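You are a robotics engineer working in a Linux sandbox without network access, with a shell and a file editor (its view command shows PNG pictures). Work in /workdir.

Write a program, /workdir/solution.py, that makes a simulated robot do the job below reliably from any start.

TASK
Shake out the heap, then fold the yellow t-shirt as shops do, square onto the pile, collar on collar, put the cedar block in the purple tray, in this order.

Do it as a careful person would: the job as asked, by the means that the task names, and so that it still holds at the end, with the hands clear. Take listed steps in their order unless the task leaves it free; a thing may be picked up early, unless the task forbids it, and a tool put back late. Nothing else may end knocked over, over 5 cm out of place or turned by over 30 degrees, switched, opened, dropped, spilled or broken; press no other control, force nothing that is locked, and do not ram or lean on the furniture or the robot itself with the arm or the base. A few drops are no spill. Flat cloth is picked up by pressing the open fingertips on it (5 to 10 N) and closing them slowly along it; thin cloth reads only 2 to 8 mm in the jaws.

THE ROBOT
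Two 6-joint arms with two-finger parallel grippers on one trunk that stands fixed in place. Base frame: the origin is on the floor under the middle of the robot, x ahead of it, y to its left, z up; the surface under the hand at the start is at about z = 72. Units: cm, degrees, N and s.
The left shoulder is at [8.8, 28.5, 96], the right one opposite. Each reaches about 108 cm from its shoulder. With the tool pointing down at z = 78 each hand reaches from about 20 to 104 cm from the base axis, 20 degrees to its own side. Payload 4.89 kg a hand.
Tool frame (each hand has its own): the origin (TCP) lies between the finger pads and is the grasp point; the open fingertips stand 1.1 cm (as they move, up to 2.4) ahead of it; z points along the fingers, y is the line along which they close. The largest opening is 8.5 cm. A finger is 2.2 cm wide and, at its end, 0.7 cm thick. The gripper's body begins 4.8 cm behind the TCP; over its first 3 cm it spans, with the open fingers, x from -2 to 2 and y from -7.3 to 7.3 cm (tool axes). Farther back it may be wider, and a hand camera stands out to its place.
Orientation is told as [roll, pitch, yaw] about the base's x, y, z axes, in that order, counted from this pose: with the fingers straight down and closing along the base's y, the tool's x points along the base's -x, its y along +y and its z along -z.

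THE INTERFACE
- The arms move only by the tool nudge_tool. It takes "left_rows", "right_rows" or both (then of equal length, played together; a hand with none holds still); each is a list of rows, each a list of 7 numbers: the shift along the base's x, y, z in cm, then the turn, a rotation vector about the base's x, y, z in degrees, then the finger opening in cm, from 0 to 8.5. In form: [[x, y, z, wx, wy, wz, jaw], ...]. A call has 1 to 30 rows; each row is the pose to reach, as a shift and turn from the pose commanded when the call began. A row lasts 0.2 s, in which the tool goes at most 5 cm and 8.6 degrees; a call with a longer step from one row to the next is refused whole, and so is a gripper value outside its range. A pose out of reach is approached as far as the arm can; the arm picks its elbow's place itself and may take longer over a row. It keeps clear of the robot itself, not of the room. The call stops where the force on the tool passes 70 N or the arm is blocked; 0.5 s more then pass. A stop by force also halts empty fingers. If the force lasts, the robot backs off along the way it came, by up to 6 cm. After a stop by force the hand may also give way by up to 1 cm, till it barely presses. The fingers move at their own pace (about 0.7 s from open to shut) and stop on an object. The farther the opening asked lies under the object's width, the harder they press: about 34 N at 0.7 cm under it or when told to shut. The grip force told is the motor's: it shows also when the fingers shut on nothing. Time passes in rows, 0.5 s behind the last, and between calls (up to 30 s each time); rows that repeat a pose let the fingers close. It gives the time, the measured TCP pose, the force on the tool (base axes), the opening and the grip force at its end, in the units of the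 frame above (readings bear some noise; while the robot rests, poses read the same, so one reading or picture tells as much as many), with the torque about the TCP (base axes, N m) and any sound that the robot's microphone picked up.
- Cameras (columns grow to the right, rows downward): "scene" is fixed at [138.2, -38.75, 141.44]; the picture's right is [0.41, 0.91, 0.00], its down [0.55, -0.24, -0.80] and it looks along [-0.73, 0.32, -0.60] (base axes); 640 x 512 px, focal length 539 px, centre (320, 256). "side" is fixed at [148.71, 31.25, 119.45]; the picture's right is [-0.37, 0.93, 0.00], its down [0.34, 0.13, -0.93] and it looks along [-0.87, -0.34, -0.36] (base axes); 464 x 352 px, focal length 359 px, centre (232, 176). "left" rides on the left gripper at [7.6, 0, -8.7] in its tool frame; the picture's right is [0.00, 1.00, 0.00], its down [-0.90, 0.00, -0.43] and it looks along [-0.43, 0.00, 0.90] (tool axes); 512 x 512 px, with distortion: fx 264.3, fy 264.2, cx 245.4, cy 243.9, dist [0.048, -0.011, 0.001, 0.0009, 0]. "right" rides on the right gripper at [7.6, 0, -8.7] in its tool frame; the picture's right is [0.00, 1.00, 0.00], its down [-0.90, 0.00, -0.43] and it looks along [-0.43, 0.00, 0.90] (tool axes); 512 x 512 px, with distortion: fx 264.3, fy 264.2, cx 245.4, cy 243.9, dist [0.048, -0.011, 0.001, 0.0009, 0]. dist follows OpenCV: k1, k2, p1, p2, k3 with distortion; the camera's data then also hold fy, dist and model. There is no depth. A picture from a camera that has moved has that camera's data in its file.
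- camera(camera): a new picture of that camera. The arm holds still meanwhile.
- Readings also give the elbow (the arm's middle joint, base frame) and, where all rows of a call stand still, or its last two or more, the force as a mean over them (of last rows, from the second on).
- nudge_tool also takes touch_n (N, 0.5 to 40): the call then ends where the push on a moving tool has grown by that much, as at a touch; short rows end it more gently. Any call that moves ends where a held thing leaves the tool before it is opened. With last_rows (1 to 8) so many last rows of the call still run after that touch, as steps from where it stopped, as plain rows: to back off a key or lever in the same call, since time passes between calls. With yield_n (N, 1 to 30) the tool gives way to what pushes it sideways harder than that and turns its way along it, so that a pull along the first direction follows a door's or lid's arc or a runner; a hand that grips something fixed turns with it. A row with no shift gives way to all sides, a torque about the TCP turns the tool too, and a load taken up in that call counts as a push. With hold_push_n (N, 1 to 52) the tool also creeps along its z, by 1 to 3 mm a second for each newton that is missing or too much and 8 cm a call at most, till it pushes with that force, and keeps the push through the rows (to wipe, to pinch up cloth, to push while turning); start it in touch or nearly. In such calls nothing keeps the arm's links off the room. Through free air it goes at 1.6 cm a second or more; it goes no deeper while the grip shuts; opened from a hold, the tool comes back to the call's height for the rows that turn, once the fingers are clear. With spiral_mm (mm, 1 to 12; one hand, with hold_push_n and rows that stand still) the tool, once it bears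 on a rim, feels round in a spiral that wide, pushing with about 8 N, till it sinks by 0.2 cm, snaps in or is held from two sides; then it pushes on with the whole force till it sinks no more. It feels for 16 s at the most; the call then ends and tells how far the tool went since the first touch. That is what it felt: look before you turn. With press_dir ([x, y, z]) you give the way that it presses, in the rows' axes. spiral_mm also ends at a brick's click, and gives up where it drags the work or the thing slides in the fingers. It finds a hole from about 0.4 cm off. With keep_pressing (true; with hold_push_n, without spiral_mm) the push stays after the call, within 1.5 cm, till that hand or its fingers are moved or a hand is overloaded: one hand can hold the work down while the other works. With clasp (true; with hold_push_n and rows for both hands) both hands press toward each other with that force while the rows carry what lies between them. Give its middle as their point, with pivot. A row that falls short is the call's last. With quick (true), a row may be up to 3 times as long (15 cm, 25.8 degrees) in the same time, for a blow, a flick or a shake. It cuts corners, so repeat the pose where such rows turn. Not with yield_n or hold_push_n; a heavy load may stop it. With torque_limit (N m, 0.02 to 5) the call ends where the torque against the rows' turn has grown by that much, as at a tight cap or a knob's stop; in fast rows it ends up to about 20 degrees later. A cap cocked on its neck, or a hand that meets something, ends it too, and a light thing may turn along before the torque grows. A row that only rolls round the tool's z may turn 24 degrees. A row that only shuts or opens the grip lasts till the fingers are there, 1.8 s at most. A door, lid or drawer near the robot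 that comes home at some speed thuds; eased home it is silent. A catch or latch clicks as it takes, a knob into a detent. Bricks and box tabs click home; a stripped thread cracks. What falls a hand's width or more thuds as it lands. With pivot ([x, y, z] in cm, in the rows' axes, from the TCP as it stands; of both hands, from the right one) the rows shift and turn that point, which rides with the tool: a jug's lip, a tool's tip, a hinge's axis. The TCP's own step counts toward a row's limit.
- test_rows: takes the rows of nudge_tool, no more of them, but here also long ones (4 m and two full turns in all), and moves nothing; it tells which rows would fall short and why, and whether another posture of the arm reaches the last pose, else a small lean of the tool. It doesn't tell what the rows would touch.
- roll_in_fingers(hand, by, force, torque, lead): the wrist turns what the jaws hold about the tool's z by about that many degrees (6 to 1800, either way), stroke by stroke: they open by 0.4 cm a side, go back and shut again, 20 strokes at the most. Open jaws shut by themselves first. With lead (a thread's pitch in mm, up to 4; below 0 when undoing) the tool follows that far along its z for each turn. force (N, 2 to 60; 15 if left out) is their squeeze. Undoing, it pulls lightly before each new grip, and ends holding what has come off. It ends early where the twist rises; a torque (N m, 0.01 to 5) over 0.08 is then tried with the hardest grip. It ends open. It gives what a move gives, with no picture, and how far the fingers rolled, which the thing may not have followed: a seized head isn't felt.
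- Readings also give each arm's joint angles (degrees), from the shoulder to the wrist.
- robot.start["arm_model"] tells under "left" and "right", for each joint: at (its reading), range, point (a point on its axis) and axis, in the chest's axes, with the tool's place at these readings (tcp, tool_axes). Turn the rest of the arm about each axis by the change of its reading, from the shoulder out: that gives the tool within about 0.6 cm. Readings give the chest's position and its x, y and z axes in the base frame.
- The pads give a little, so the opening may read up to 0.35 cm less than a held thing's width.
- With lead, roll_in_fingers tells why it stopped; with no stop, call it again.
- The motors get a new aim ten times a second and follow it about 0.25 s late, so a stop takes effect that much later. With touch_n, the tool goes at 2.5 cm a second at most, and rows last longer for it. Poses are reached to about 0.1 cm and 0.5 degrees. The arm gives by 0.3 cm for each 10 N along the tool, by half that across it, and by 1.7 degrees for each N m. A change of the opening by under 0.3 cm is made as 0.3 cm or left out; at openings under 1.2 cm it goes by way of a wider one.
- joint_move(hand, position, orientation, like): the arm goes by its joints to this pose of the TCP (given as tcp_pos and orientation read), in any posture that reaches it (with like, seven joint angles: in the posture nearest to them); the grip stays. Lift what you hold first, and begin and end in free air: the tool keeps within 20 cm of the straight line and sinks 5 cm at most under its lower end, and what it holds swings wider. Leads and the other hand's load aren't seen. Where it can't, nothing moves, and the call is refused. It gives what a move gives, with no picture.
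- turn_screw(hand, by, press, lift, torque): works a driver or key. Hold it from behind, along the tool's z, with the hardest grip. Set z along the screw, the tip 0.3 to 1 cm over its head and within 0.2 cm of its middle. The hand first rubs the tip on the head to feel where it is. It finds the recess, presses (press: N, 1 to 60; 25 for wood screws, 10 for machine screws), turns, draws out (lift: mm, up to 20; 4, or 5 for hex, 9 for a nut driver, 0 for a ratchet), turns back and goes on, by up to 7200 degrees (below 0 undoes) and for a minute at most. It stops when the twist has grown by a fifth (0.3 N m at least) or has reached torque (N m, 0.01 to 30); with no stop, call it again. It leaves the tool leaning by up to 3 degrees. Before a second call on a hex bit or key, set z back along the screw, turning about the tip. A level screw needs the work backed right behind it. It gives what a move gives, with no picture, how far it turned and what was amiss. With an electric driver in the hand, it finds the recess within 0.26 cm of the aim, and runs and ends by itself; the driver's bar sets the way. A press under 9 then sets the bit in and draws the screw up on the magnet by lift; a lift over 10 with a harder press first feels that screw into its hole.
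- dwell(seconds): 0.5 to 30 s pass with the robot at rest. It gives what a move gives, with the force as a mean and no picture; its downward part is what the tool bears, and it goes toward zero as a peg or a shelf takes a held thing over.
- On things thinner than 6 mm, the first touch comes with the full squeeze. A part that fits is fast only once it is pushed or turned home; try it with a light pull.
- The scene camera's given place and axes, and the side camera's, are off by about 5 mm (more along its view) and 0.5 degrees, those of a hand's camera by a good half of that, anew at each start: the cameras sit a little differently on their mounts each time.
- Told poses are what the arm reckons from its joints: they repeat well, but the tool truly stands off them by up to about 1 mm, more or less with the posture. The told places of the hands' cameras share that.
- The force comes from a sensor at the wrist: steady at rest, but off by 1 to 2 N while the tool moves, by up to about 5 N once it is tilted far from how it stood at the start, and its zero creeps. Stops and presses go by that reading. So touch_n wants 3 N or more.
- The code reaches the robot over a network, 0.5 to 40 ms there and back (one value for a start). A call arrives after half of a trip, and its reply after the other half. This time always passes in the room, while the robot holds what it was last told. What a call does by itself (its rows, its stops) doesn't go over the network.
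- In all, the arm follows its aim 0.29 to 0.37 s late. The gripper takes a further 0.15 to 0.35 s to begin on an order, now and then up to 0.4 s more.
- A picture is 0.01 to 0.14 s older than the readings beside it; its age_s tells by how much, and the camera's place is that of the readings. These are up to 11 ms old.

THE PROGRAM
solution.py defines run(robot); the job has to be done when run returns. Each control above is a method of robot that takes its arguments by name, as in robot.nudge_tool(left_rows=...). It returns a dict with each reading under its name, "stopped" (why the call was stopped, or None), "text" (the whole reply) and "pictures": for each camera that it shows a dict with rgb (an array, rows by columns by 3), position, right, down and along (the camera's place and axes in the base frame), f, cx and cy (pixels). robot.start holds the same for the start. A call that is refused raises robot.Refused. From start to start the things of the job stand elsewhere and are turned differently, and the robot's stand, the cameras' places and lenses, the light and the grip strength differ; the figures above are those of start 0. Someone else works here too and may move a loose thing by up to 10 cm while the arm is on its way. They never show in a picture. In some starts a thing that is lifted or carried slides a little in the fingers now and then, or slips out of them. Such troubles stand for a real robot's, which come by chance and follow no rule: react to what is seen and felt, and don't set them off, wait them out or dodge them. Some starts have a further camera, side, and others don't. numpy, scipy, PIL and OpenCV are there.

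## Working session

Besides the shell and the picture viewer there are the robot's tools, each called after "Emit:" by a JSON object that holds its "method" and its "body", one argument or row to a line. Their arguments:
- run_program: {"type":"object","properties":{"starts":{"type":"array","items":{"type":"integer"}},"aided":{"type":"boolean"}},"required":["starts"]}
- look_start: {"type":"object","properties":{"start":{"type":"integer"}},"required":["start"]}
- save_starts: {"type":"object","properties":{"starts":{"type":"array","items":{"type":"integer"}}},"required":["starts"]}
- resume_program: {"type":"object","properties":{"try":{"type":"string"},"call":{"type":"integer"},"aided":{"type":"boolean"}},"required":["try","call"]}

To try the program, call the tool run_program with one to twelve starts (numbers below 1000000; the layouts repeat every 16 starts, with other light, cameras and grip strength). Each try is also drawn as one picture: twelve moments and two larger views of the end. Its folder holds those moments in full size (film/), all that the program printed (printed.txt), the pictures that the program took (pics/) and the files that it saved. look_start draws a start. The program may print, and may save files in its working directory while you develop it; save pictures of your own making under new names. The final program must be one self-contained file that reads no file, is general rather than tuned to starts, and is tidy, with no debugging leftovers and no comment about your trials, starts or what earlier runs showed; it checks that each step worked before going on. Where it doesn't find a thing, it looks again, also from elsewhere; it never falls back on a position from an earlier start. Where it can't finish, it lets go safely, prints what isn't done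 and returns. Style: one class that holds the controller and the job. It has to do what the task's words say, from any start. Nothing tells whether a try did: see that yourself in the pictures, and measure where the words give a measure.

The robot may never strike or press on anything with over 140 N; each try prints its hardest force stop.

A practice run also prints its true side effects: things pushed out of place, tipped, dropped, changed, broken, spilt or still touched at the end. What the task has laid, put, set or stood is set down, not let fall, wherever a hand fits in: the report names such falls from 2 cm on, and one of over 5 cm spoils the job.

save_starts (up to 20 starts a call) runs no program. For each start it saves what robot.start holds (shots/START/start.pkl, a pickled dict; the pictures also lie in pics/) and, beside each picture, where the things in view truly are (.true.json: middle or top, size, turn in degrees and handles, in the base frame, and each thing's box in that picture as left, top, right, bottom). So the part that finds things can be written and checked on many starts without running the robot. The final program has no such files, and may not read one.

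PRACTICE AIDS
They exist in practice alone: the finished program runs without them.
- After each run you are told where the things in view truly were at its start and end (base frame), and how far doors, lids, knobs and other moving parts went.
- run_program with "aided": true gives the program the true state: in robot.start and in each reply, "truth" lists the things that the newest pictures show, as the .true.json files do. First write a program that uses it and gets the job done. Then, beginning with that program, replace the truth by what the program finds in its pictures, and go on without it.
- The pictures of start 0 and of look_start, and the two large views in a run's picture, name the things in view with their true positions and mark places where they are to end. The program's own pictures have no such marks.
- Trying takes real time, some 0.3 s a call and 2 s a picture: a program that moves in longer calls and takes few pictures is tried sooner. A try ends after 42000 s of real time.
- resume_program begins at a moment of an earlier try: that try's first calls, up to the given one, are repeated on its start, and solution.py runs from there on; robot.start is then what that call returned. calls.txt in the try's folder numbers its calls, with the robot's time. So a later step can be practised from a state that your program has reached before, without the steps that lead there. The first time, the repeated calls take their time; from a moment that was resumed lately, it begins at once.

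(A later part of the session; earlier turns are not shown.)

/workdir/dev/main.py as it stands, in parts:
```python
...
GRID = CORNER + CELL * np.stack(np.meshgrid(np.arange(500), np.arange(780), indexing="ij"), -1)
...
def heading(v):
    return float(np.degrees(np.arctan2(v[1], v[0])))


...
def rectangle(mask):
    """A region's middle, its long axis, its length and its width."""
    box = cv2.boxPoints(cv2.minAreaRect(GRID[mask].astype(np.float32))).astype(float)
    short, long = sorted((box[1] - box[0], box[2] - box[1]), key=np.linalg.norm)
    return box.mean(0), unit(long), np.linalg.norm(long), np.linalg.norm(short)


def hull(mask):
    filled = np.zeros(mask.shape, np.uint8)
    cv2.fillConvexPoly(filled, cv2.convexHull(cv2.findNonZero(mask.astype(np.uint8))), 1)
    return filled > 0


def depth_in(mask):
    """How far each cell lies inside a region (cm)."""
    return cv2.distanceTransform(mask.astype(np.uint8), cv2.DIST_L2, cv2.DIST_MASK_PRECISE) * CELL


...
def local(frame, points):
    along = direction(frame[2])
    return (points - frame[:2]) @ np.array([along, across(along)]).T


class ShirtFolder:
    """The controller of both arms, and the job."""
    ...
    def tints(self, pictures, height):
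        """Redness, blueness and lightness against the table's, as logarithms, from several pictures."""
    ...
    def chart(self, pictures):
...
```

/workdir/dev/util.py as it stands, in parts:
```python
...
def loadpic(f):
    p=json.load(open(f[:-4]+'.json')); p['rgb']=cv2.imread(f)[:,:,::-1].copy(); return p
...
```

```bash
        return {hand: path[1:] for hand, path in paths.items()}

    @staticmethod
    def short(a, b, count, step, turn):
        """Whether so many rows from one pose to another each keep within a shift and a turn."""
        if np.linalg.norm((b - a)[TIP]) > count * step:
            return False
        poses = np.linspace(a, b, count + 1)
        return all(np.linalg.norm(tcp(q) - tcp(p)) <= step
                   and np.degrees((rotation(q) * rotation(p).inv()).magnitude()) <= turn
                   for p, q in zip(poses, poses[1:]))

    def move(self, ways, step=4.8, turn=8.3):
        if not self.play(self.rows(ways, step, turn)):
            raise RuntimeError("an arm was held up: %s" % self.state["stopped"])

    @staticmethod
    def rest(hand):
        return pose((50.0, 32.0 * SIDE[hand]), 30.0, jaw=4.0)

    def travel(self, goals, height=16.0):
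        """Takes the hands to their goals over the things on the table and clear of each other."""
        goals = {**self.aim, **goals}

        def raised(poses):
            return {hand: self.reaching(hand, shifted(p, up=max(0.0, TABLE + height - p[2])))
                    for hand, p in poses.items()}

        start, end = raised(self.aim), raised(goals)
        rest = {hand: self.rest(hand) for hand in HANDS}
        detours = [[]] + [[{**start, hand: end[hand]}] for hand in HANDS]
        detours += [[{**start, hand: rest[hand]}, {**end, hand: rest[hand]}] for hand in HANDS]
        detours += [[{**start, first: rest[first]}, rest, {**rest, last: end[last]}]
                    for first in HANDS for last in HANDS]
        choices = []
        for detour in detours:
            stops = [start, *detour, end]
            ways = {hand: [self.reaching(hand, p) for a, b in zip(stops, stops[1:])
                           for p in np.linspace(a[hand], b[hand], 6)[1:]] for hand in HANDS}
            choices.append((min(self.gap(dict(zip(HANDS, pair))) for pair in zip(*ways.values())), stops))
            if choices[-1][0] >= min(1.0, self.gap(start) - 0.1, self.gap(end) - 0.1):
                break
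        stops = [self.aim, *max(choices, key=lambda choice: choice[0])[1], goals]
        stops = [b for a, b in zip(stops, stops[1:]) if any(np.abs(a[h] - b[h]).max() > 0.05 for h in HANDS)]
        if stops:
            paths = self.rows({hand: [stop[hand] for stop in stops] for hand in HANDS})
            self.move({hand: [p if self.spare(hand, p) > 0.2 else self.reaching(hand, p) for p in path]
                       for hand, path in paths.items()})

    # ---- the eyes

    @staticmethod
    def redrawn(picture, height):
        """A picture's colours on the map at some height, and how much each cell's view is worth."""
        rays = np.dstack([GRID, np.full(GRID.shape[:2], TABLE + height)]) - picture["position"]
        axes = np.array([picture["right"], picture["down"], picture["along"]])
        x, y, depth = np.moveaxis((rays @ axes.T).astype(np.float32), -1, 0)
        x, y = (np.clip(c / np.maximum(depth, 1e-3), -1.5, 1.5) for c in (x, y))
        k1, k2, p1, p2, k3 = picture.get("dist", np.zeros(5))
        r2 = x * x + y * y
        gain = 1 + r2 * (k1 + r2 * (k2 + r2 * k3))
        u = (x * gain + 2 * p1 * x * y + p2 * (r2 + 2 * x * x)) * picture["f"] + picture["cx"]
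        v = (y * gain + p1 * (r2 + 2 * y * y) + 2 * p2 * x * y) * picture.get("fy", picture["f"]) + picture["cy"]
        past_fingers = (y < 0.1) | ((np.abs(x) < 0.26) & (y < 0.5))
        seen = (depth > 1) & (u > 1) & (u < picture["rgb"].shape[1] - 2) & (v > 1) & past_fingers
        rgb = cv2.remap(picture["rgb"], u.astype(np.float32), v.astype(np.float32), cv2.INTER_LINEAR)
        return rgb.astype(np.float32) + 4, seen * (2500 / (np.maximum(depth, 1) ** 2 * (1 + r2))) ** 3

    def tints(self, pictures, height):
        """Redness, blueness and lightness against the table's, as logarithms, from several pictures."""
        total, weights = 0.0, 1e-9
        for picture in pictures:
            rgb, weight = self.redrawn(picture, height)
            tones = rgb[self.table & (weight > 0)][::7]
            red, blue = np.log(tones[:, ::2] / tones[:, 1:2]).T
            tones = tones[(np.abs(red - 0.1) < 0.2) & (np.abs(blue + 0.22) < 0.22)]
            if len(tones):
                total = total + rgb / np.median(tones, axis=0) * weight[..., None]
                weights = weights + weight
        if np.ndim(weights) == 0:
            raise RuntimeError("the table is not in view")
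        rgb = np.log(cv2.GaussianBlur((total + 1e-9) / weights[..., None], (0, 0), 0.7))
        return rgb[..., 0] - rgb[..., 1], rgb[..., 2] - rgb[..., 1], np.where(weights > 1e-8, rgb[..., 1], np.nan)

    def coloured(self, pictures, height):
        """Where the table shows yellow, red or purple, and where it is seen at all."""
        red, blue, light = self.tints(pictures, height)
        masks = {"yellow": (blue < -0.33) & (red < 0.2 - 0.35 * blue),
                 "red": (red > 0.24) & (red > 0.2 - 0.35 * blue) & (blue < 0.3),
                 "purple": (blue > 0.4) & (red > 0.12)}
        near_table = depth_in(~self.table) < 4.0
        masks = {name: ndimage.binary_opening(mask & near_table) for name, mask in masks.items()}
        return {**masks, "seen": ~np.isnan(light)}

    def pictures(self, hands=HANDS):
        return [self.robot.camera(camera=hand)["pictures"][hand] for hand in hands]

    def viewpoint(self, hand, spot, distance):
        """A pose from which the hand's camera looks down on a spot, as steeply as the arm can."""
        home = unit(BASE[hand][:2] - spot)
        for lean in range(0, 50, 5):
            p = pose(spot + 2.0 * AHEAD + home * (distance - 10) * np.sin(np.radians(lean)),
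                     (distance - 10) * np.cos(np.radians(lean)), lean=home * lean, jaw=8.5)
            if self.spare(hand, p) > 0.6:
                break
        return p

    def look(self, spot, distance=52.0):
        """Pictures of a spot from both hands, side by side over it."""
        spot = np.clip(spot, (45.0, -25.0), (78.0, 25.0))
        self.travel({hand: self.viewpoint(hand, spot + (0.0, 14.0 * SIDE[hand]), distance) for hand in HANDS})
        return self.pictures()

    def look_closely(self, hand, spot, distance):
        """A picture of a spot from one hand, with the other at rest."""
        self.travel({hand: self.viewpoint(hand, spot, distance), OTHER[hand]: self.rest(OTHER[hand])})
        return self.pictures([hand])

    def survey(self):
        """Finds the table, the things on it and the room that is free to work in."""
        pictures = []
        for x, y, lean in ((48, 26, 0), (48, 26, -30), (42, 42, 10), (58, 42, -15)):
            self.travel({hand: pose((x, y * SIDE[hand]), 54.0, lean=(lean, 0), jaw=8.5) for hand in HANDS})
            pictures += self.pictures()
            if len(pictures) >= 4 and self.chart(pictures):
                return
        raise RuntimeError("the shirt or the pile is not to be seen")

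    def chart(self, pictures):
        red, blue, light = self.tints(pictures, 0.0)
        light = np.nan_to_num(light, nan=-9.0)
        rough = ndimage.uniform_filter(np.abs(light - ndimage.uniform_filter(light, 7)), 7)
        plain = (np.abs(red) < 0.07) & (np.abs(blue) < 0.11) & (np.abs(light) < 0.7) & (rough < 0.03)
        cores = regions(depth_in(plain) > 5.0, 500.0)
        if not cores:
            return False
        self.table = hull(depth_in(~cores[0]) < 6.0)
        masks = self.coloured(pictures, 1.5)
        shirts, piles = regions(masks["yellow"], 120.0), regions(masks["red"], 150.0)
        trays, blocks = regions(masks["purple"], 25.0), regions(masks["red"], 6.0, 60.0)
        if not shirts or not piles:
            return False
        self.shirt = shirts[0]
        self.tray = GRID[trays[0]].mean(0) if trays else None
        self.block = GRID[blocks[0]].mean(0) if blocks else None
        if self.pile is None:
            self.pile = np.append(GRID[piles[0]].mean(0), 0.0)
        taken = hull(piles[0] | trays[0] if trays else piles[0]) | (blocks[0] if blocks else False)
        self.room = self.table & (depth_in(~taken) > 3.0)
        return True

    def free_spot(self, size, wanted):
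        """The middle of a free rectangle of the table, as near as can be to a wanted spot."""
        window = np.round(np.array(size) / CELL).astype(int)
        blocked = ndimage.uniform_filter((~self.room).astype(np.float32), window) * size[0] * size[1]
        cost = np.linalg.norm(GRID - wanted, axis=2) + 0.5 * blocked
        return GRID[np.unravel_index(np.argmin(cost), cost.shape)]

    def measure_pile(self):
        """Takes the pile's middle and the heading of its collar from close above."""
        hand = "left" if self.pile[1] > 0 else "right"
        for distance in (42.0, 52.0):
            masks = self.coloured(self.look_closely(hand, self.pile[:2], distance), 3.5)
            for top in regions(masks["red"], 150.0)[:1]:
                middle, _, length, _ = rectangle(top)
                self.pile[:2] = middle
                if masks["seen"][depth_in(~top) < 1.0].all():
                    axis = self.side_axis(top)
                    along = (GRID[top] - middle) @ axis
                    notched = np.sum(along > along.max() - 1.5) < np.sum(along < along.min() + 1.5)
                    self.pile[2] = heading(axis if notched else -axis)
                    self.note('pile', self.pile, length, rectangle(top)[3])  # dev
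                    return
        raise RuntimeError("the pile is not to be seen")

    @staticmethod
    def side_axis(mask):
        """The direction of the line midway between an oblong region's long sides."""
        middle, axis, length, _ = rectangle(mask)
        points = local(np.append(middle, heading(axis)), GRID[mask])
        inner = points[np.abs(points[:, 0]) < length / 2 - 3.5]
        return direction(heading(axis) + np.degrees(np.arctan(np.polyfit(inner[:, 0], inner[:, 1], 1)[0])))

    def see_shirt(self, spot, height=0.4):
        """Takes the shirt's region from above a spot, going after it if it isn't all in view."""
        for attempt in range(4):
            pictures = self.look(spot, 52.0 + 4 * attempt)
            masks = self.coloured(pictures, height)
            found = regions(masks["yellow"], 120.0)
            if found:
                self.shirt = found[0]
                if masks["seen"][depth_in(~self.shirt) < 1.0].all():
                    break
            else:
                self.survey()
            spot = GRID[self.shirt].mean(0)
        self.snap(pictures, height)  # dev
        return pictures

    def fit(self, model, frame):
        """Fits an outline to the shirt. Gives its frame, how far cloth sticks out and how far it is missing."""
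        model = resampled(model, 0.8)
        outside = depth_in(~self.shirt) - depth_in(self.shirt)
        weight = np.where(np.abs(model[:, 1]) > HEM / 2 + 0.6, 0.3, 1.0)
        frame = optimize.least_squares(lambda f: weight * sample(outside, placed(f, model)), frame, loss="cauchy",
                                       f_scale=0.5, x_scale=(1, 1, 3), max_nfev=30).x
        ring = model.astype(np.float32)
        surplus = max(-cv2.pointPolygonTest(ring, tuple(p), True) for p in local(frame, outline(self.shirt)).tolist())
        return frame, surplus, float(np.max(sample(outside, placed(frame, model)) * np.sqrt(weight)))

    def hem(self):
        """The frame of the shirt, if a straight hem with square corners shows."""
        ring = outline(self.shirt)
        before, after = unit(ring - np.roll(ring, 8, 0)), unit(np.roll(ring, -8, 0) - ring)
        bend = np.degrees(np.arctan2(before[:, 0] * after[:, 1] - before[:, 1] * after[:, 0], (before * after).sum(1)))
        corners = np.flatnonzero((bend > 45) & (bend == ndimage.maximum_filter1d(bend, 17, mode="wrap")))
        outside = depth_in(~self.shirt) - depth_in(self.shirt)
        found = []
        for i, j in itertools.permutations(corners, 2):
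            edge = ring[j] - ring[i]
            if abs(np.linalg.norm(edge) - HEM) < 4.0 and (j - i) % len(ring) * 0.4 < HEM + 7.0:
                frame = np.append((ring[i] + ring[j]) / 2, heading(across(edge)))
                half = np.linalg.norm(edge) / 2
                model = [(0, w) for w in np.linspace(-half, half, 15)]
                model += [(s, side * half) for s in np.arange(2, 17, 2) for side in (1, -1)]
                found.append((np.abs(sample(outside, placed(frame, model))).mean(), frame, ring[[i, j]]))
        self.note('hems', [(round(e, 2), f) for e, f, c in found])  # dev
        error, frame, ends = min(found, key=lambda item: item[0], default=(np.inf, None, None))
        return (frame, ends) if error < 1.6 else (None, None)

    def shows_front(self, pictures, frame):
        """Whether the front's deep neckline shows under the collar."""
        along, side = np.meshgrid(np.arange(LENGTH - 11, LENGTH, 0.1), np.arange(-7, 7, 0.1), indexing="ij")
        angles = np.radians(np.linspace(-60, 60, 25))
        scores = []
        for picture in pictures:
            light = sample(np.log(self.redrawn(picture, 0.4)[0][..., :2].sum(2)), placed(frame, np.dstack([along, side])))
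            groove = ndimage.gaussian_filter(light, 7.0) - ndimage.gaussian_filter(light, 1.5)
            scores.append(max(np.percentile(ndimage.map_coordinates(
                groove, [(11 - top - deep * np.cos(angles)) * 10, (7 + shift + half * np.sin(angles)) * 10], order=1), 35)
                for top in np.arange(0.2, 2.3, 0.2) for deep in (4.6, 5.1, 5.6) for half in (5.0, 5.5, 6.0)
                for shift in np.arange(-1.2, 1.3, 0.4)))
        self.note('front', np.array(scores) * 1000)  # dev
        return np.mean(scores) > 0.02

    # ---- handling cloth

    def pinching(self, hand, spot, out, thick=0.2, jaw=4.0):
        """The pose with one fingertip on the cloth at a spot and the other on the table outside its edge."""
        for turned in (False, True):
            if turned:
                sideways = across(unit(BASE[hand][:2] - spot))
                out = sideways if sideways @ out > 0 else -sideways
            yaw = nearest(heading(out) - 90, -60 * SIDE[hand], 180.0)
            p = pose(spot + out * jaw / 2, thick / 2, yaw, out * np.degrees(0.6 * thick / jaw), jaw)
            if self.spare(hand, p) >= 0.6:
                break
        p = self.reaching(hand, p)
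        return shifted(p, up=1.1 * np.linalg.norm(np.cross(backward(p)[:2].tolist() + [0], np.append(out, 0)))), out

    def pinch(self, grips, press=7.0):
        """Presses the open fingertips down and sweeps the outer one in. Tells whether all hands hold cloth."""
        self.travel({hand: shifted(p, up=2.0) for hand, (p, _) in grips.items()}, 13.0)
        free = {hand: self.force(hand)[2] for hand in grips}
        goals = {hand: shifted(p, up=-0.25) for hand, (p, _) in grips.items()}
        for _ in range(5):
            self.move({hand: [p, p] for hand, p in goals.items()}, step=1.2)
            lack = {hand: press - (self.force(hand)[2] - free[hand]) for hand in grips}
            self.show('down')  # dev
            goals = {hand: shifted(p, up=-0.35 if lack[hand] > press - 1 else -lack[hand] / 33.0)
                     for hand, p in goals.items()}
            if all(-12.0 < lack[hand] < press - 2.0 for hand in grips):
                break
        paths = {}
        for hand, p in goals.items():
            out = grips[hand][1]
            openings = np.r_[np.linspace(p[JAW], 0.0, 6), 0.0, 0.0, 0.0]
            closed = np.minimum(p[JAW] - np.r_[p[JAW], openings[:-1]], p[JAW] - 0.5)
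            paths[hand] = [shifted(p, across(out) * 0.15 * (1 - k % 2) - out * closed[k] / 2, jaw=opening)
                           for k, opening in enumerate(openings)]
        self.play(paths)
        self.show('pinched')  # dev
        return self.holding(grips)

    def holding(self, hands):
        return all(self.width(hand) > 0.1 for hand in hands)

    def release(self, hands=HANDS, jaw=3.0):
        """Opens the fingers where they are and draws them out of the cloth."""
        ways = {}
        for hand in hands:
            p, back = shifted(self.aim[hand], jaw=max(jaw, self.aim[hand][JAW])), backward(self.aim[hand])
            ways[hand] = [shifted(p, up=0.2 * k) for k in range(1, 5)]
            ways[hand] += [shifted(p, back[:2] * out, 0.8 + rise + back[2] * out) for out, rise in ((2, 0), (6, 2))]
            ways[hand] = [self.reaching(hand, q) if self.spare(hand, q) < 0.2 else q for q in ways[hand]]
        self.move(ways)

    def corner_grip(self, hand, tip, inset=3.0, thick=0.3):
        """The pinch of the shirt's corner at a tip of its outline."""
        near = GRID[self.shirt]
        inward = unit(near[np.linalg.norm(near - tip, axis=1) < 6.0].mean(0) - tip)
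        return self.pinching(hand, tip + inward * inset, -inward, thick)

    def far_ends(self):
        """The two points of the shirt's outline that lie farthest apart."""
        ring = outline(self.shirt)
        apart = np.linalg.norm(ring[:, None] - ring[None], axis=2)
        return ring[list(np.unravel_index(np.argmax(apart), apart.shape))]

    def trailing_ends(self, drawn):
        """The two corners that hung lowest when the shirt was laid by drawing it in some direction."""
        ring = outline(self.shirt)
        ends = np.array([ring[np.argmax(ring @ (side * across(drawn) - drawn))] for side in (0.8, -0.8)])
        if np.linalg.norm(ends[0] - ends[1]) < 18.0:
            sides = ring[[np.argmax(ring @ across(drawn)), np.argmin(ring @ across(drawn))]]
            ends[1] = sides[np.argmax(np.linalg.norm(sides - ends[0], axis=1))]
        return ends

    def fetch(self, middle):
        """Draws the heap by its nearest end to where both hands reach it."""
        spot = GRID[self.shirt].mean(0)
        hand = "left" if spot[1] > middle[1] else "right"
        pictures = self.look_closely(hand, spot, 42.0)
        self.shirt = next(iter(regions(self.coloured(pictures, 0.8)["yellow"], 120.0)), self.shirt)
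        self.snap(pictures, 0.8)  # dev
        goal = middle - (0.0, 16.0 * SIDE[hand])
        tip = min(self.far_ends(), key=lambda end: -SIDE[hand] * (spot - end)[1])
        self.travel({OTHER[hand]: pose((35.0, -45.0 * SIDE[hand]), 30.0, jaw=4.0)})
        if self.pinch({hand: self.corner_grip(hand, tip, thick=0.6)}):
            start = self.aim[hand]
            yaw = start[YAW] + nearest(heading(goal - tip) - heading(tip - spot), 0.0)
            way = np.linspace(shifted(start, up=5.0), pose(goal, 4.0, np.clip(yaw, -60 * SIDE[hand] - 80,
                                                                               -60 * SIDE[hand] + 80)), 8)
            self.move({hand: [self.reaching(hand, p) for p in [*way, shifted(way[-1], up=-3.0)]]}, step=4.0)
        self.release([hand], 4.0)

    def held_way(self, hands, held, stops, half):
        """The hands' poses while they hold an edge: each stop is its middle, its heading and its height."""
        start = heading(held[hands[0]][XY] - held[hands[1]][XY])
        ways = {hand: [] for hand in hands}
        for middle, angle, height in stops:
            for hand, side in zip(hands, (half, -half)):
                p = pose(middle + side * direction(angle), height, held[hand][YAW] + nearest(angle - start, 0.0))
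                ways[hand].append(self.reaching(hand, p))
        return ways

    def lay_out(self, ends, options, length):
        """Lifts the shirt by two corners, pulls it taut, shakes it and lays it down by drawing it along.

        Each option is (the corner for the left hand, the middle of the place, the direction to draw in).
        Gives that direction, or None if the shirt didn't stay in both hands.
        """
        plans = []
        for corner, middle, drawn in options:
            grips = {"left": self.corner_grip("left", ends[corner]), "right": self.corner_grip("right", ends[1 - corner])}
            edge = grips["left"][0][XY] - grips["right"][0][XY]
            for line in (across(drawn), -across(drawn)):
                turn = nearest(heading(line) - heading(edge), 0.0)
                if line[1] < -0.5 or abs(turn) > 125:
                    continue
                first, last = middle - drawn * (length / 2 + 1.0), middle + drawn * (length / 2 - 2.0)
                here, angle = ends.mean(0), heading(edge)
                stops = [(here, angle, 8.0), (here, angle, 24.0), ((here + middle) / 2, angle + turn / 3, 47.0),
                         ((middle + first) / 2, angle + turn, 47.0), (first, angle + turn, length + 2.0)]
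                stops += [(first + f * (last - first), angle + turn, (1 - f) * (length - 4.0) + 1.0)
                          for f in np.linspace(0.1, 1.0, 5)]
                for flips in itertools.product((0, 180), repeat=2):
                    held = {hand: grips[hand][0] + np.eye(7)[YAW] * flip * np.sign(-60 * SIDE[hand] - grips[hand][0][YAW])
                            for hand, flip in zip(HANDS, flips)}
                    ways = self.held_way(HANDS, held, stops[::2] + stops[-1:], min(np.linalg.norm(edge) / 2, 15.0))
                    margin = self.margin({hand: [held[hand]] + ways[hand] for hand in HANDS})
                    plans.append((min(margin, 5.0) - abs(turn) / 100, {h: (held[h], grips[h][1]) for h in HANDS}, stops, drawn))
                    if margin > 3.0:
                        break
        self.note('plans', np.array([p[0] for p in plans]))  # dev
        _, grips, stops, drawn = max(plans, key=lambda plan: plan[0])
        if not self.pinch(grips):
            self.release()
            return None
        held = dict(self.aim)
        half = np.linalg.norm(held["left"][XY] - held["right"][XY]) / 2
        self.move(self.held_way(HANDS, held, stops[:4], max(half - 0.5, 10.0)))
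        self.show('lifted')  # dev
        if self.holding(HANDS):
            half = self.stretch() - 0.3
            self.peek()  # dev
            self.shake(drawn)
        self.peek()  # dev
        kept = self.holding(HANDS)
        self.move(self.held_way(HANDS, held, stops[4:], half), step=4.0)
        self.show('laid')  # dev
        self.release(jaw=4.0)
        return drawn if kept else None

    def stretch(self):
        """Moves the hands apart until the cloth between them is taut. Gives half their distance."""
        line = self.aim["left"][XY] - self.aim["right"][XY]
        room = max(24.0 - np.linalg.norm(line) / 2, 0.5)
        ways = {hand: [self.reaching(hand, shifted(self.aim[hand], SIDE[hand] * unit(line) * room * f))
                       for f in (0.25, 0.5, 0.75, 1.0)] for hand in HANDS}
        self.play(self.rows(ways, step=0.5), touch_n=3.5)
        self.show('taut')  # dev
        return np.linalg.norm(self.aim["left"][XY] - self.aim["right"][XY]) / 2

    def shake(self, way):
        """Flaps the hanging shirt to and fro, then lets it come to rest."""
        line = unit(self.aim["left"][XY] - self.aim["right"][XY])
        beats = [(4, -5), (4, -5), (-4, 0), (-4, 0), (4, -6), (-3, 0), (3, -6), (-3, 0), (0, -6), (0, 0)] + [(0, 0)] * 4
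        self.play({hand: [shifted(self.aim[hand], way * out * 0.8 - SIDE[hand] * line * 0.5, up) for out, up in beats]
                   for hand in HANDS}, quick=True)
        self.show('shaken')  # dev

    # ---- the job

    def shake_out(self):
        """Gets the shirt flat and face down, its hem the way that the pile's collar points. Gives its frame."""
        wanted = AHEAD * np.sign(direction(self.pile[2])[0])
        lengthwise, sideways = self.free_spot((46, 44), (62, 0)), self.free_spot((35, 48), (58, 0))
        self.note('places', lengthwise, sideways, 'wanted', wanted)  # dev
        flat = np.vstack([SHIRT, SHIRT[-2:0:-1] * (1, -1)])
        drawn = None
        for _ in range(14):
            spot = GRID[self.shirt].mean(0)
            if np.linalg.norm(spot - lengthwise) > 20.0:
                self.fetch(lengthwise)
                drawn, spot = None, lengthwise
            pictures = self.see_shirt(spot if drawn is None else lengthwise if drawn[0] else sideways)
            if np.linalg.norm(GRID[self.shirt].mean(0) - lengthwise) > 20.0:
                continue
            frame, ends = self.hem()
            if frame is None:
                ends = self.far_ends() if drawn is None else self.trailing_ends(drawn)
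                options = [(corner, lengthwise, way) for corner in (0, 1) for way in (AHEAD, -AHEAD)]
                drawn = self.lay_out(ends, options, 36.0)
                continue
            frame, surplus, missing = self.fit(flat, frame)
            self.note('flat', frame, surplus, missing)  # dev
            options = [(corner, sideways, across(way)) for corner in (0, 1) for way in (AHEAD, -AHEAD)]
            if surplus < 3.0 and missing < 2.5:
                front = self.shows_front(pictures, frame)
                if not front and direction(frame[2]) @ wanted < -0.95:
                    return frame
                corner = int(front != (wanted[0] < 0))
                if unit(ends[corner] - ends[1 - corner])[1] > -0.4:
                    options = [(corner, lengthwise, wanted)]
            drawn = self.lay_out(ends, options, LENGTH)
        raise RuntimeError("the shirt would not lie flat")
E
cat > dev/dev.py <<'E'
import time
T0 = time.time()
np.set_printoptions(precision=1, suppress=True, linewidth=200)
def _note(self, *a):
    with open('log.txt', 'a') as f:
        print(f'[{time.time()-T0:5.0f} {self.state["clock"]:5.1f}]', *[np.round(x, 1).tolist() if isinstance(x, np.ndarray) else round(float(x), 2) if isinstance(x, (float, np.floating)) else x for x in a], file=f)
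def _show(self, tag):
    self.note(' ', tag, *[x for h in HANDS for x in ('|', str(self.measured(h, self.aim[h])[:6]).replace('  ',' ').replace('  ',' '), 'F', self.force(h), 'w', self.width(h))])
def _odd(self):
    odd = [l for l in self.state['text'].split('\n') if not l.startswith(('clock', 'left_', 'right_', 'chest', 'left joints', 'right joints')) and 'as was asked' not in l]
    if odd: self.note('    !', ' / '.join(odd)[:240])
def _snap(self, pictures, height, mid=None):
    self.n = getattr(self, 'n', 0) + 1
    rgb, w = self.redrawn(pictures[0], height)
    for p in pictures[1:]:
        r2, w2 = self.redrawn(p, height); rgb = np.where((w2 > w)[..., None], r2, rgb); w = np.maximum(w, w2)
    im = np.clip(rgb - 4, 0, 255).astype(np.uint8); im[w == 0] //= 2
    edge = ndimage.binary_dilation(self.shirt, iterations=2) & ~ndimage.binary_dilation(self.shirt); im[edge] = (0, 0, 255)
    c = cells(GRID[self.shirt].mean(0) if mid is None else mid).astype(int); im = np.pad(im, ((120, 120), (120, 120), (0, 0)))
    im = np.ascontiguousarray(im[c[0]:c[0] + 240, c[1]:c[1] + 240][::-1, ::-1, ::-1])
    cv2.putText(im, f'{self.n} t{self.state["clock"]:.0f}', (2, 12), 0, .4, (255, 0, 0), 1)
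    cv2.imwrite(f'snap_{self.n:02d}.png', im); self.note('snap', self.n, GRID[self.shirt].mean(0), int(self.shirt.sum() * CELL ** 2))
def _peek(self):
    self.robot.camera(camera='side' if 'side' in self.robot.start['pictures'] and self.robot.start['pictures']['side']['position'][0] > 100 else 'scene')
ShirtFolder.note, ShirtFolder.show, ShirtFolder.odd, ShirtFolder.snap, ShirtFolder.peek = _note, _show, _odd, _snap, _peek
E
cat > dev/r1.py <<'E'
def run(robot):
    b = ShirtFolder(robot)
    b.survey(); b.note('chart', b.pile, b.tray, b.block)
    b.measure_pile()
    b.note('done', b.shake_out())
E
cat > dev/t3.py <<'E'
import sys,time; sys.path.insert(0,'dev')
from util import loadpic,glob,montage,save
from main import *
ShirtFolder.note=lambda s,*a:print(*a)
ims=[]
for s in [0,1,2,3,4,5,6,9,10,11,13,14]:
    fs=[f for f in sorted(glob.glob(f'runs/010_start{s}/pics/*.png')) if '000_' not in f]
    b=ShirtFolder.__new__(ShirtFolder); b.table=(np.abs(GRID[..., 0] - 68) < 18) & (np.abs(GRID[..., 1]) < 25); b.pile=None
    t=time.time(); pics=[loadpic(f) for f in fs[:4]]; ok=b.chart(pics); t=time.time()-t
    T=GRID[b.table]
    print(s,ok,round(t,2),'table',T.min(0),T.max(0),b.pile.round(1),b.tray.round(1),b.block.round(1),b.free_spot((46, 44), (62, 0)), b.free_spot((35, 48), (58, 0)))
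    pic=loadpic(fs[7 if b.pile[1]<0 else 7]); b.look_closely=lambda *a:[pic]; b.measure_pile()
    m=b.coloured(pics,1.5); im=np.zeros(GRID.shape[:2]+(3,),np.uint8); im[b.table]=60; im[b.room]=120; im[m['yellow']]=(255,255,0); im[m['red']]=(255,0,0); im[m['purple']]=(160,0,255)
    ims.append(im[::-2,::-2])
save('dev/o.png',montage(ims,4))
E
python3 dev/t3.py
```

```text
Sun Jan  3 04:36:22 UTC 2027
0 True 0.31 table [ 22.5 -73. ] [97.25 52.25] [ 68.2 -41.3   0. ] [ 84.  -40.4] [81.4 28.9] [62.  0.] [58.  0.]
pile [  67.22494507  -40.64807081 -178.01894053] 21.730040353084632 17.968456724571816
1 True 0.29 table [ 31.5 -42.5] [111.5  82.5] [63.6 52.   0. ] [45.7 50.2] [92.8 83.8] [62.  0.] [58.  0.]
pile [62.7022171  50.8693428   3.32273549] 22.14398209640132 18.168435216165985
2 True 0.27 table [ 29. -73.] [108.5  53.5] [ 78.8 -40.9   0. ] [ 94.5 -39.8] [ 26.8 -10.7] [62.  0.] [58.  0.]
pile [  77.47344208  -40.3658371  -178.10666939] 21.722743135766663 17.9871974905035Traceback (most recent call last):
  File "/workdir/dev/t3.py", line 11, in <module>
    print(s,ok,round(t,2),'table',T.min(0),T.max(0),b.pile.round(1),b.tray.round(1),b.block.round(1),b.free_spot((46, 44), (62, 0)), b.free_spot((35, 48), (58, 0)))
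                                                                    ^^^^^^^^^^^^
AttributeError: 'NoneType' object has no attribute 'round'
```

View /workdir/dev/o.png

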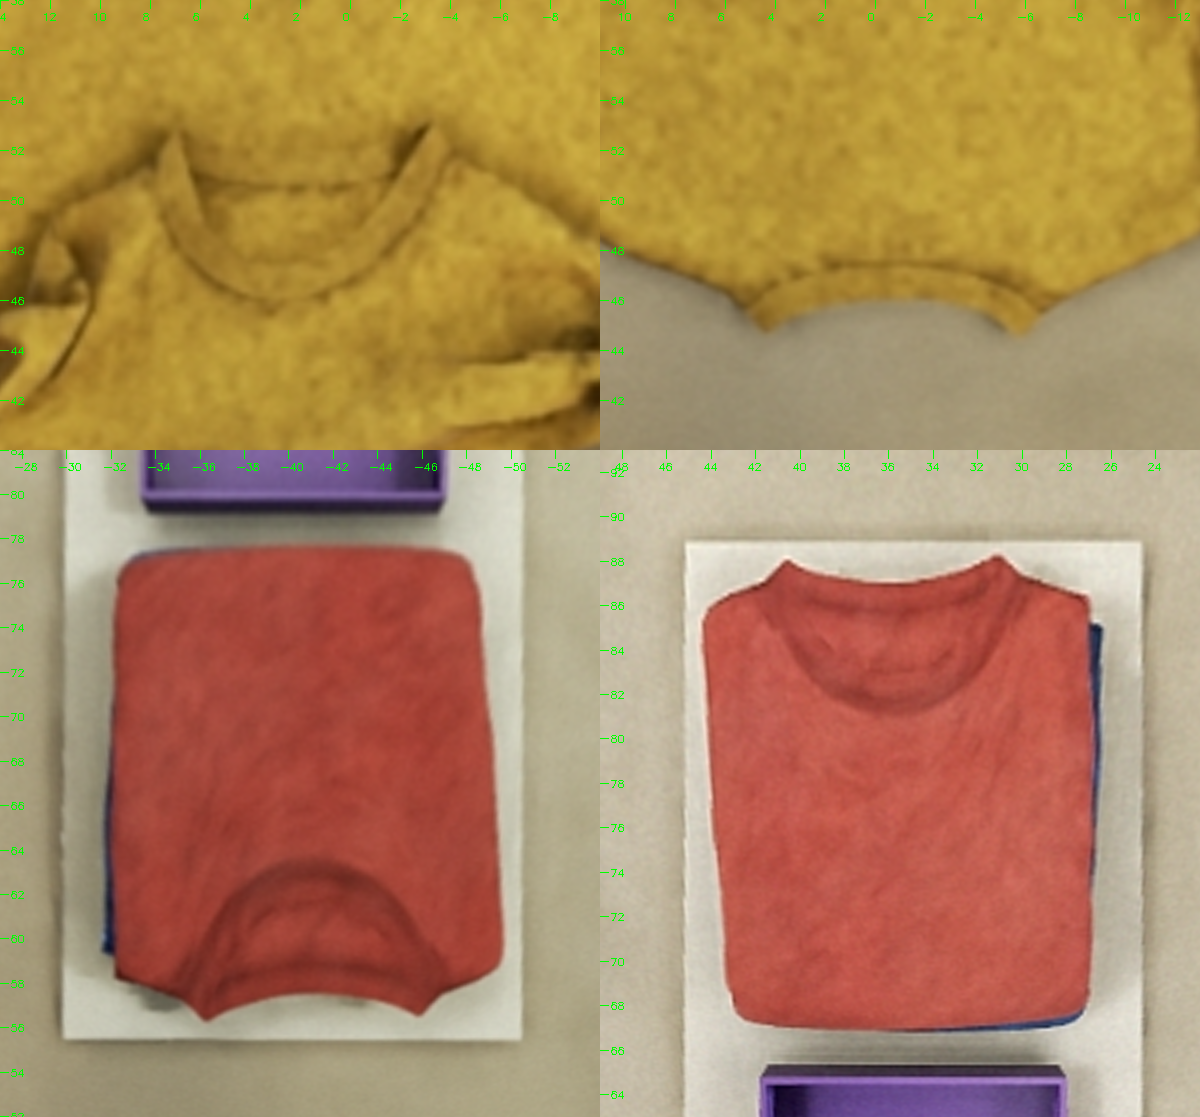

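```bash
cd /workdir; python3 - <<'E'
s=open('dev/main.py').read()
s=s.replace('''        masks = {"yellow": (blue < -0.33) & (red < 0.2 - 0.35 * blue),
                 "red": (red > 0.24) & (red > 0.2 - 0.35 * blue) & (blue < 0.3),
                 "purple": (blue > 0.4) & (red > 0.12)}
        near_table = depth_in(~self.table) < 4.0
        masks = {name: ndimage.binary_opening(mask & near_table) for name, mask in masks.items()}
        return {**masks, "seen": ~np.isnan(light)}''','''        inside = depth_in(self.table) > 1.5
        masks = {"yellow": (blue < -0.33) & (red < 0.2 - 0.35 * blue) & (depth_in(~self.table) < 4.0),
                 "red": (red > 0.2) & (red > 0.15 - 0.45 * blue) & (blue < 0.3) & inside,
                 "purple": (blue > 0.4) & (red > 0.12) & inside}
        return {"seen": ~np.isnan(light), **{name: ndimage.binary_opening(mask) for name, mask in masks.items()}}''')
open('dev/main.py','w').write(s)
E
sed -i 's/b.block.round(1)/b.block is not None and b.block.round(1)/' dev/t3.py; python3 dev/t3.py
```

```text
0 True 0.29 table [ 22.5 -73. ] [97.25 52.25] [ 68.2 -41.3   0. ] [ 84.  -40.4] [81.4 28.9] [62.  0.] [58.  0.]
pile [  67.23168182  -40.66072035 -177.98355443] 21.74286183585267 17.994088836461458
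1 True 0.26 table [ 31.5 -42.5] [111.5  82.5] [63.6 52.   0. ] [45.7 50.2] [ 48.6 -17.5] [62.   10.25] [58.   12.25]
pile [62.7681694  50.91853333  3.46723982] 22.192297045322764 18.326988812907807
2 True 0.26 table [ 29. -73.] [108.5  53.5] [ 78.8 -40.9   0. ] [ 94.5 -39.8] [91.8 31.1] [62.  0.] [58.  0.]
pile [  77.54264832  -40.37059402 -177.56861779] 21.874009969742676 18.00034721887363Traceback (most recent call last):
  File "/workdir/dev/t3.py", line 11, in <module>
    print(s,ok,round(t,2),'table',T.min(0),T.max(0),b.pile.round(1),b.tray.round(1),b.block is not None and b.block.round(1),b.free_spot((46, 44), (62, 0)), b.free_spot((35, 48), (58, 0)))
                                                                    ^^^^^^^^^^^^
AttributeError: 'NoneType' object has no attribute 'round'
```

View /workdir/dev/o.png

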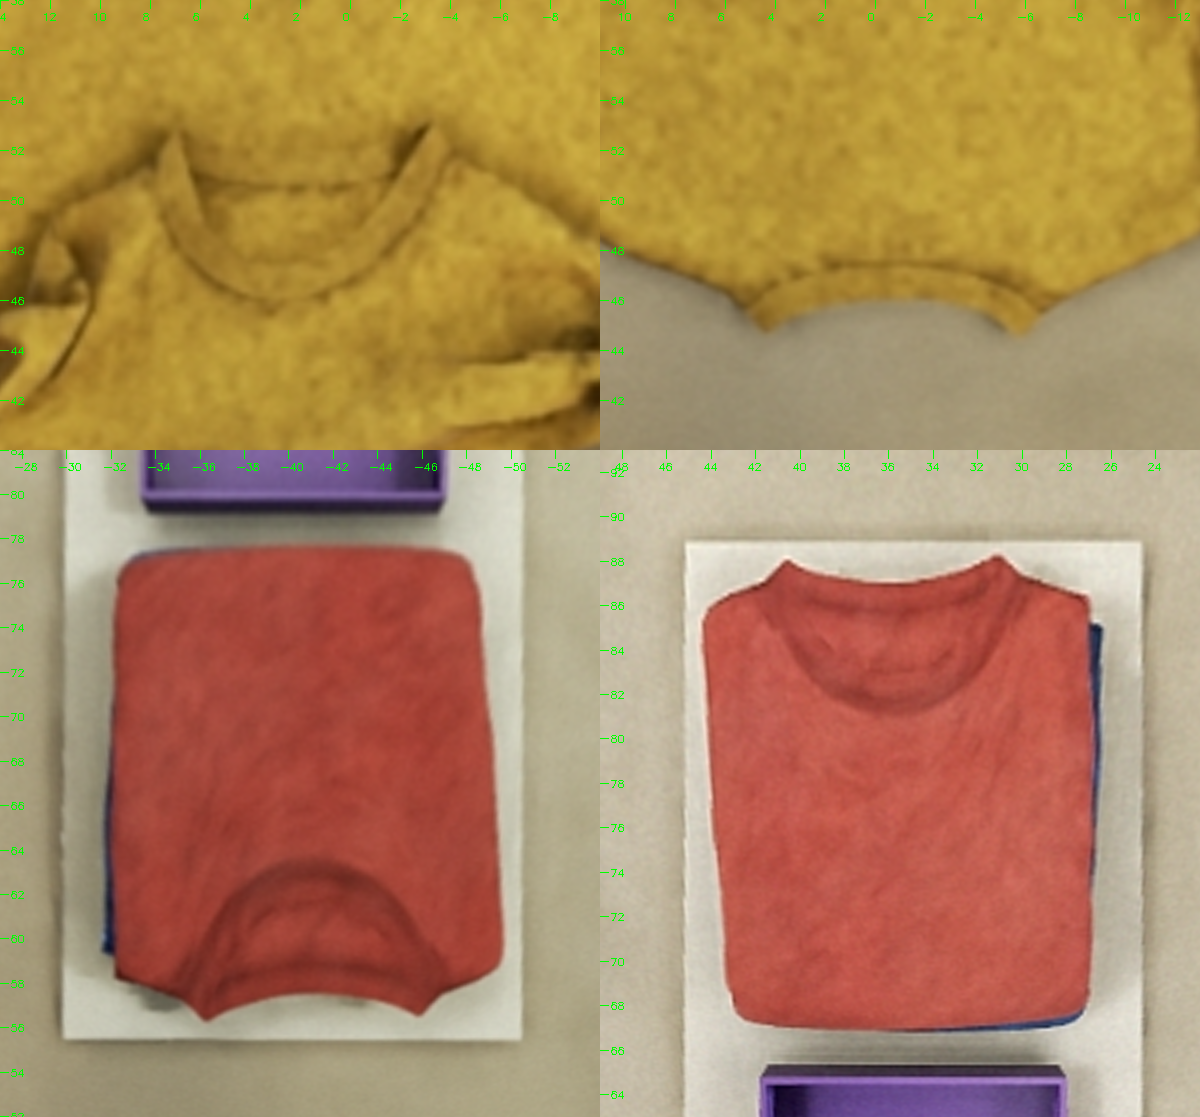

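```bash
cd /workdir; python3 - <<'E'
s=open('dev/main.py').read()
s=s.replace('''        self.table = hull(depth_in(~cores[0]) < 6.0)
''','''        middle, axis, length, width = rectangle(depth_in(~cores[0]) < 5.5)
        self.table = (np.abs(local(np.append(middle, heading(axis)), GRID)) < (length / 2, width / 2)).all(2)
''')
open('dev/main.py','w').write(s)
E
sed -i 's/b.tray.round(1)/b.tray is not None and b.tray.round(1)/' dev/t3.py; python3 dev/t3.py
```

```text
0 True 0.27 table [ 23.   -72.25] [96.75 51.5 ] [ 68.3 -41.3   0. ] [ 84.  -40.4] [81.4 28.9] [62.  0.] [58.  0.]
pile [  67.23168182  -40.66072035 -177.98355443] 21.74286183585267 17.994088836461458
1 True 0.27 table [ 32. -42.] [111.25  82.  ] [63.6 52.   0. ] [45.7 50.1] [ 48.6 -17.5] [62.   10.25] [58.   12.25]
pile [62.7681694  50.91853333  3.46723982] 22.192297045322764 18.326988812907807
2 True 0.26 table [ 29.5  -72.25] [107.75  52.75] [ 78.8 -40.9   0. ] [ 94.5 -39.8] [91.8 31.1] [62.  0.] [58.  0.]
pile [  77.54264832  -40.37059402 -177.56861779] 21.874009969742676 18.00034721887363
3 True 0.25 table [ 23.  -32.5] [99.75 91.5 ] [54.5 62.3  0. ] False [ 36.9 -10. ] [65.  0.] [59.5  0. ]
pile [54.25       61.125       3.00572349] 22.0 18.25
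4 True 0.26 table [ 27.25 -47.  ] [105.5   77.25] [57.8 47.2  0. ] [40.3 45.9] [ 45.1 -25.4] [62.    2.25] [58.    4.25]
pile [57.35785103 46.21789169  2.88361295] 22.334594225236824 18.451954032693596
5 True 0.26 table [ 29.75 -68.5 ] [107.5  56. ] [ 78.8 -36.2   0. ] [ 94.8 -35.4] [88.1 31.8] [62.  0.] [58.    0.25]
pile [  77.31838989  -35.61078644 -177.85433671] 22.41173979590067 18.46923193684543
6 True 0.26 table [ 29.5 -73. ] [109.   46.5] [ 78.7 -41.    0. ] [ 94.6 -40.1] [92.2 31.2] [62.  0.] [58.  0.]
pile [  77.30805969  -40.38953018 -178.00141453] 22.396488462593332 18.506736989977377
9 True 0.26 table [ 35.   -72.75] [112.75  51.25] [ 83.  -41.3   0. ] [ 98.8 -40.7] [95.4 29.9] [62.  0.] [58.  0.]
pile [  81.375       -40.625      -179.51789515] 21.75 18.25
10 True 0.27 table [ 46.25 -58.25] [126.75  66.75] [78.6 35.7  0. ] [60.9 34.9] [124.1  45.5] [69.5   0.75] [64.25 -0.5 ]
pile [77.52849579 35.3885498   1.91337179] 21.7236293672481 17.987683668570863
11 True 0.27 table [ 46.75 -57.  ] [125.75  66.  ] [78.  35.3  0. ] [60.4 34.9] [123.2  43.5] [70.  0.] [64.5 -1. ]
pile [77.25       35.125       1.47574115] 22.0 18.25
13 True 0.26 table [ 27.25 -37.5 ] [105.    86.25] [57.6 56.4  0. ] [40.1 54.5] [ 41.6 -13.5] [69.5  0. ] [64.  0.]
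pile [57.29342461 55.34982204  2.99793911] 22.189690255154567 18.42782899647088
14 True 0.25 table [ 47.   -57.75] [127.75  68.5 ] [78.8 36.8  0. ] [60.8 35.9] [ 63.6 -34. ] [70.75  1.  ] [65.5  0. ]
pile [77.41310883 36.01379395  2.14933301] 21.960737378099555 18.269636410452815
```

View /workdir/dev/o.png

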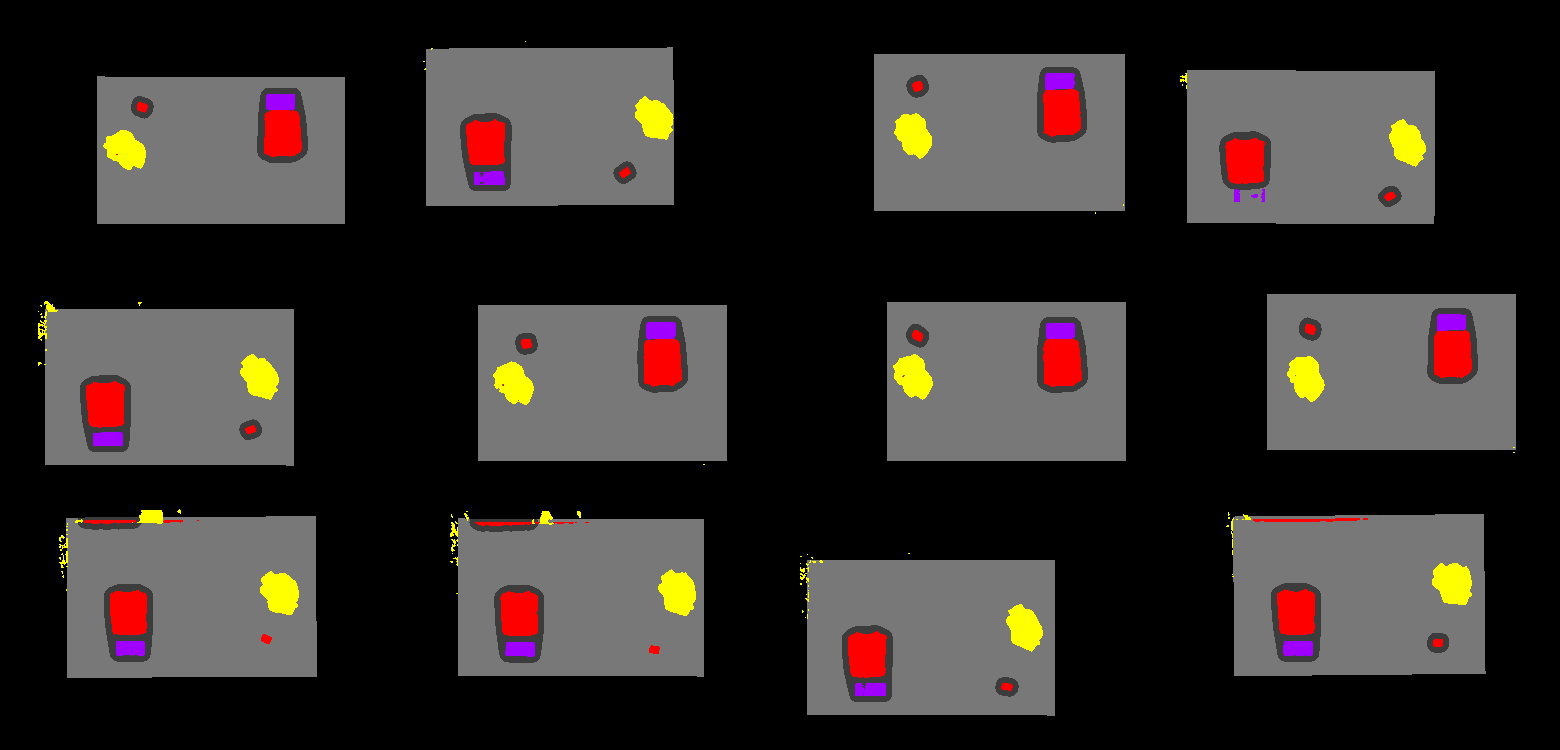

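```bash
cd /workdir; python3 - <<'E'
import sys; sys.path.insert(0,'dev')
from util import loadpic,glob
from main import *
np.set_printoptions(precision=2,suppress=True)
for s,c in ((3,(37.6,60.1)),(1,(46,50.2)),(13,(40.7,55)),(0,(84.3,-40))):
    fs=[f for f in sorted(glob.glob(f'runs/010_start{s}/pics/*.png')) if '000_' not in f]
    b=ShirtFolder.__new__(ShirtFolder); b.table=(np.abs(GRID[..., 0] - 68) < 18) & (np.abs(GRID[..., 1]) < 25); b.pile=None
    pics=[loadpic(f) for f in fs[:4]]; b.chart(pics); r,bl,l=b.tints(pics,1.5)
    m=(np.abs(GRID-c)<(2.5,6)).all(2); print(s,np.percentile(r[m],[2,50,98]),np.percentile(bl[m],[2,50,98]))
    m=(bl>0.3)&(r<0.05)&b.table; print('   blue',m.sum(),m.any() and (np.percentile(r[m],[2,50,98]),np.percentile(bl[m],[2,50,98])))
E
```

```text
3 [0.05 0.1  0.35] [0.55 0.61 0.94]
   blue 667 (array([-0.59, -0.22,  0.05]), array([0.31, 0.61, 0.8 ]))
1 [0.11 0.18 0.37] [0.59 0.71 0.98]
   blue 513 (array([-0.56, -0.25,  0.04]), array([0.31, 0.66, 0.84]))
13 [0.12 0.16 0.6 ] [0.5  0.57 1.18]
   blue 454 (array([-0.55, -0.26,  0.04]), array([0.31, 0.66, 0.81]))
0 [0.22 0.27 0.74] [0.71 0.8  1.48]
   blue 103 (array([-0.46, -0.18,  0.04]), array([0.31, 0.49, 0.7 ]))
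```

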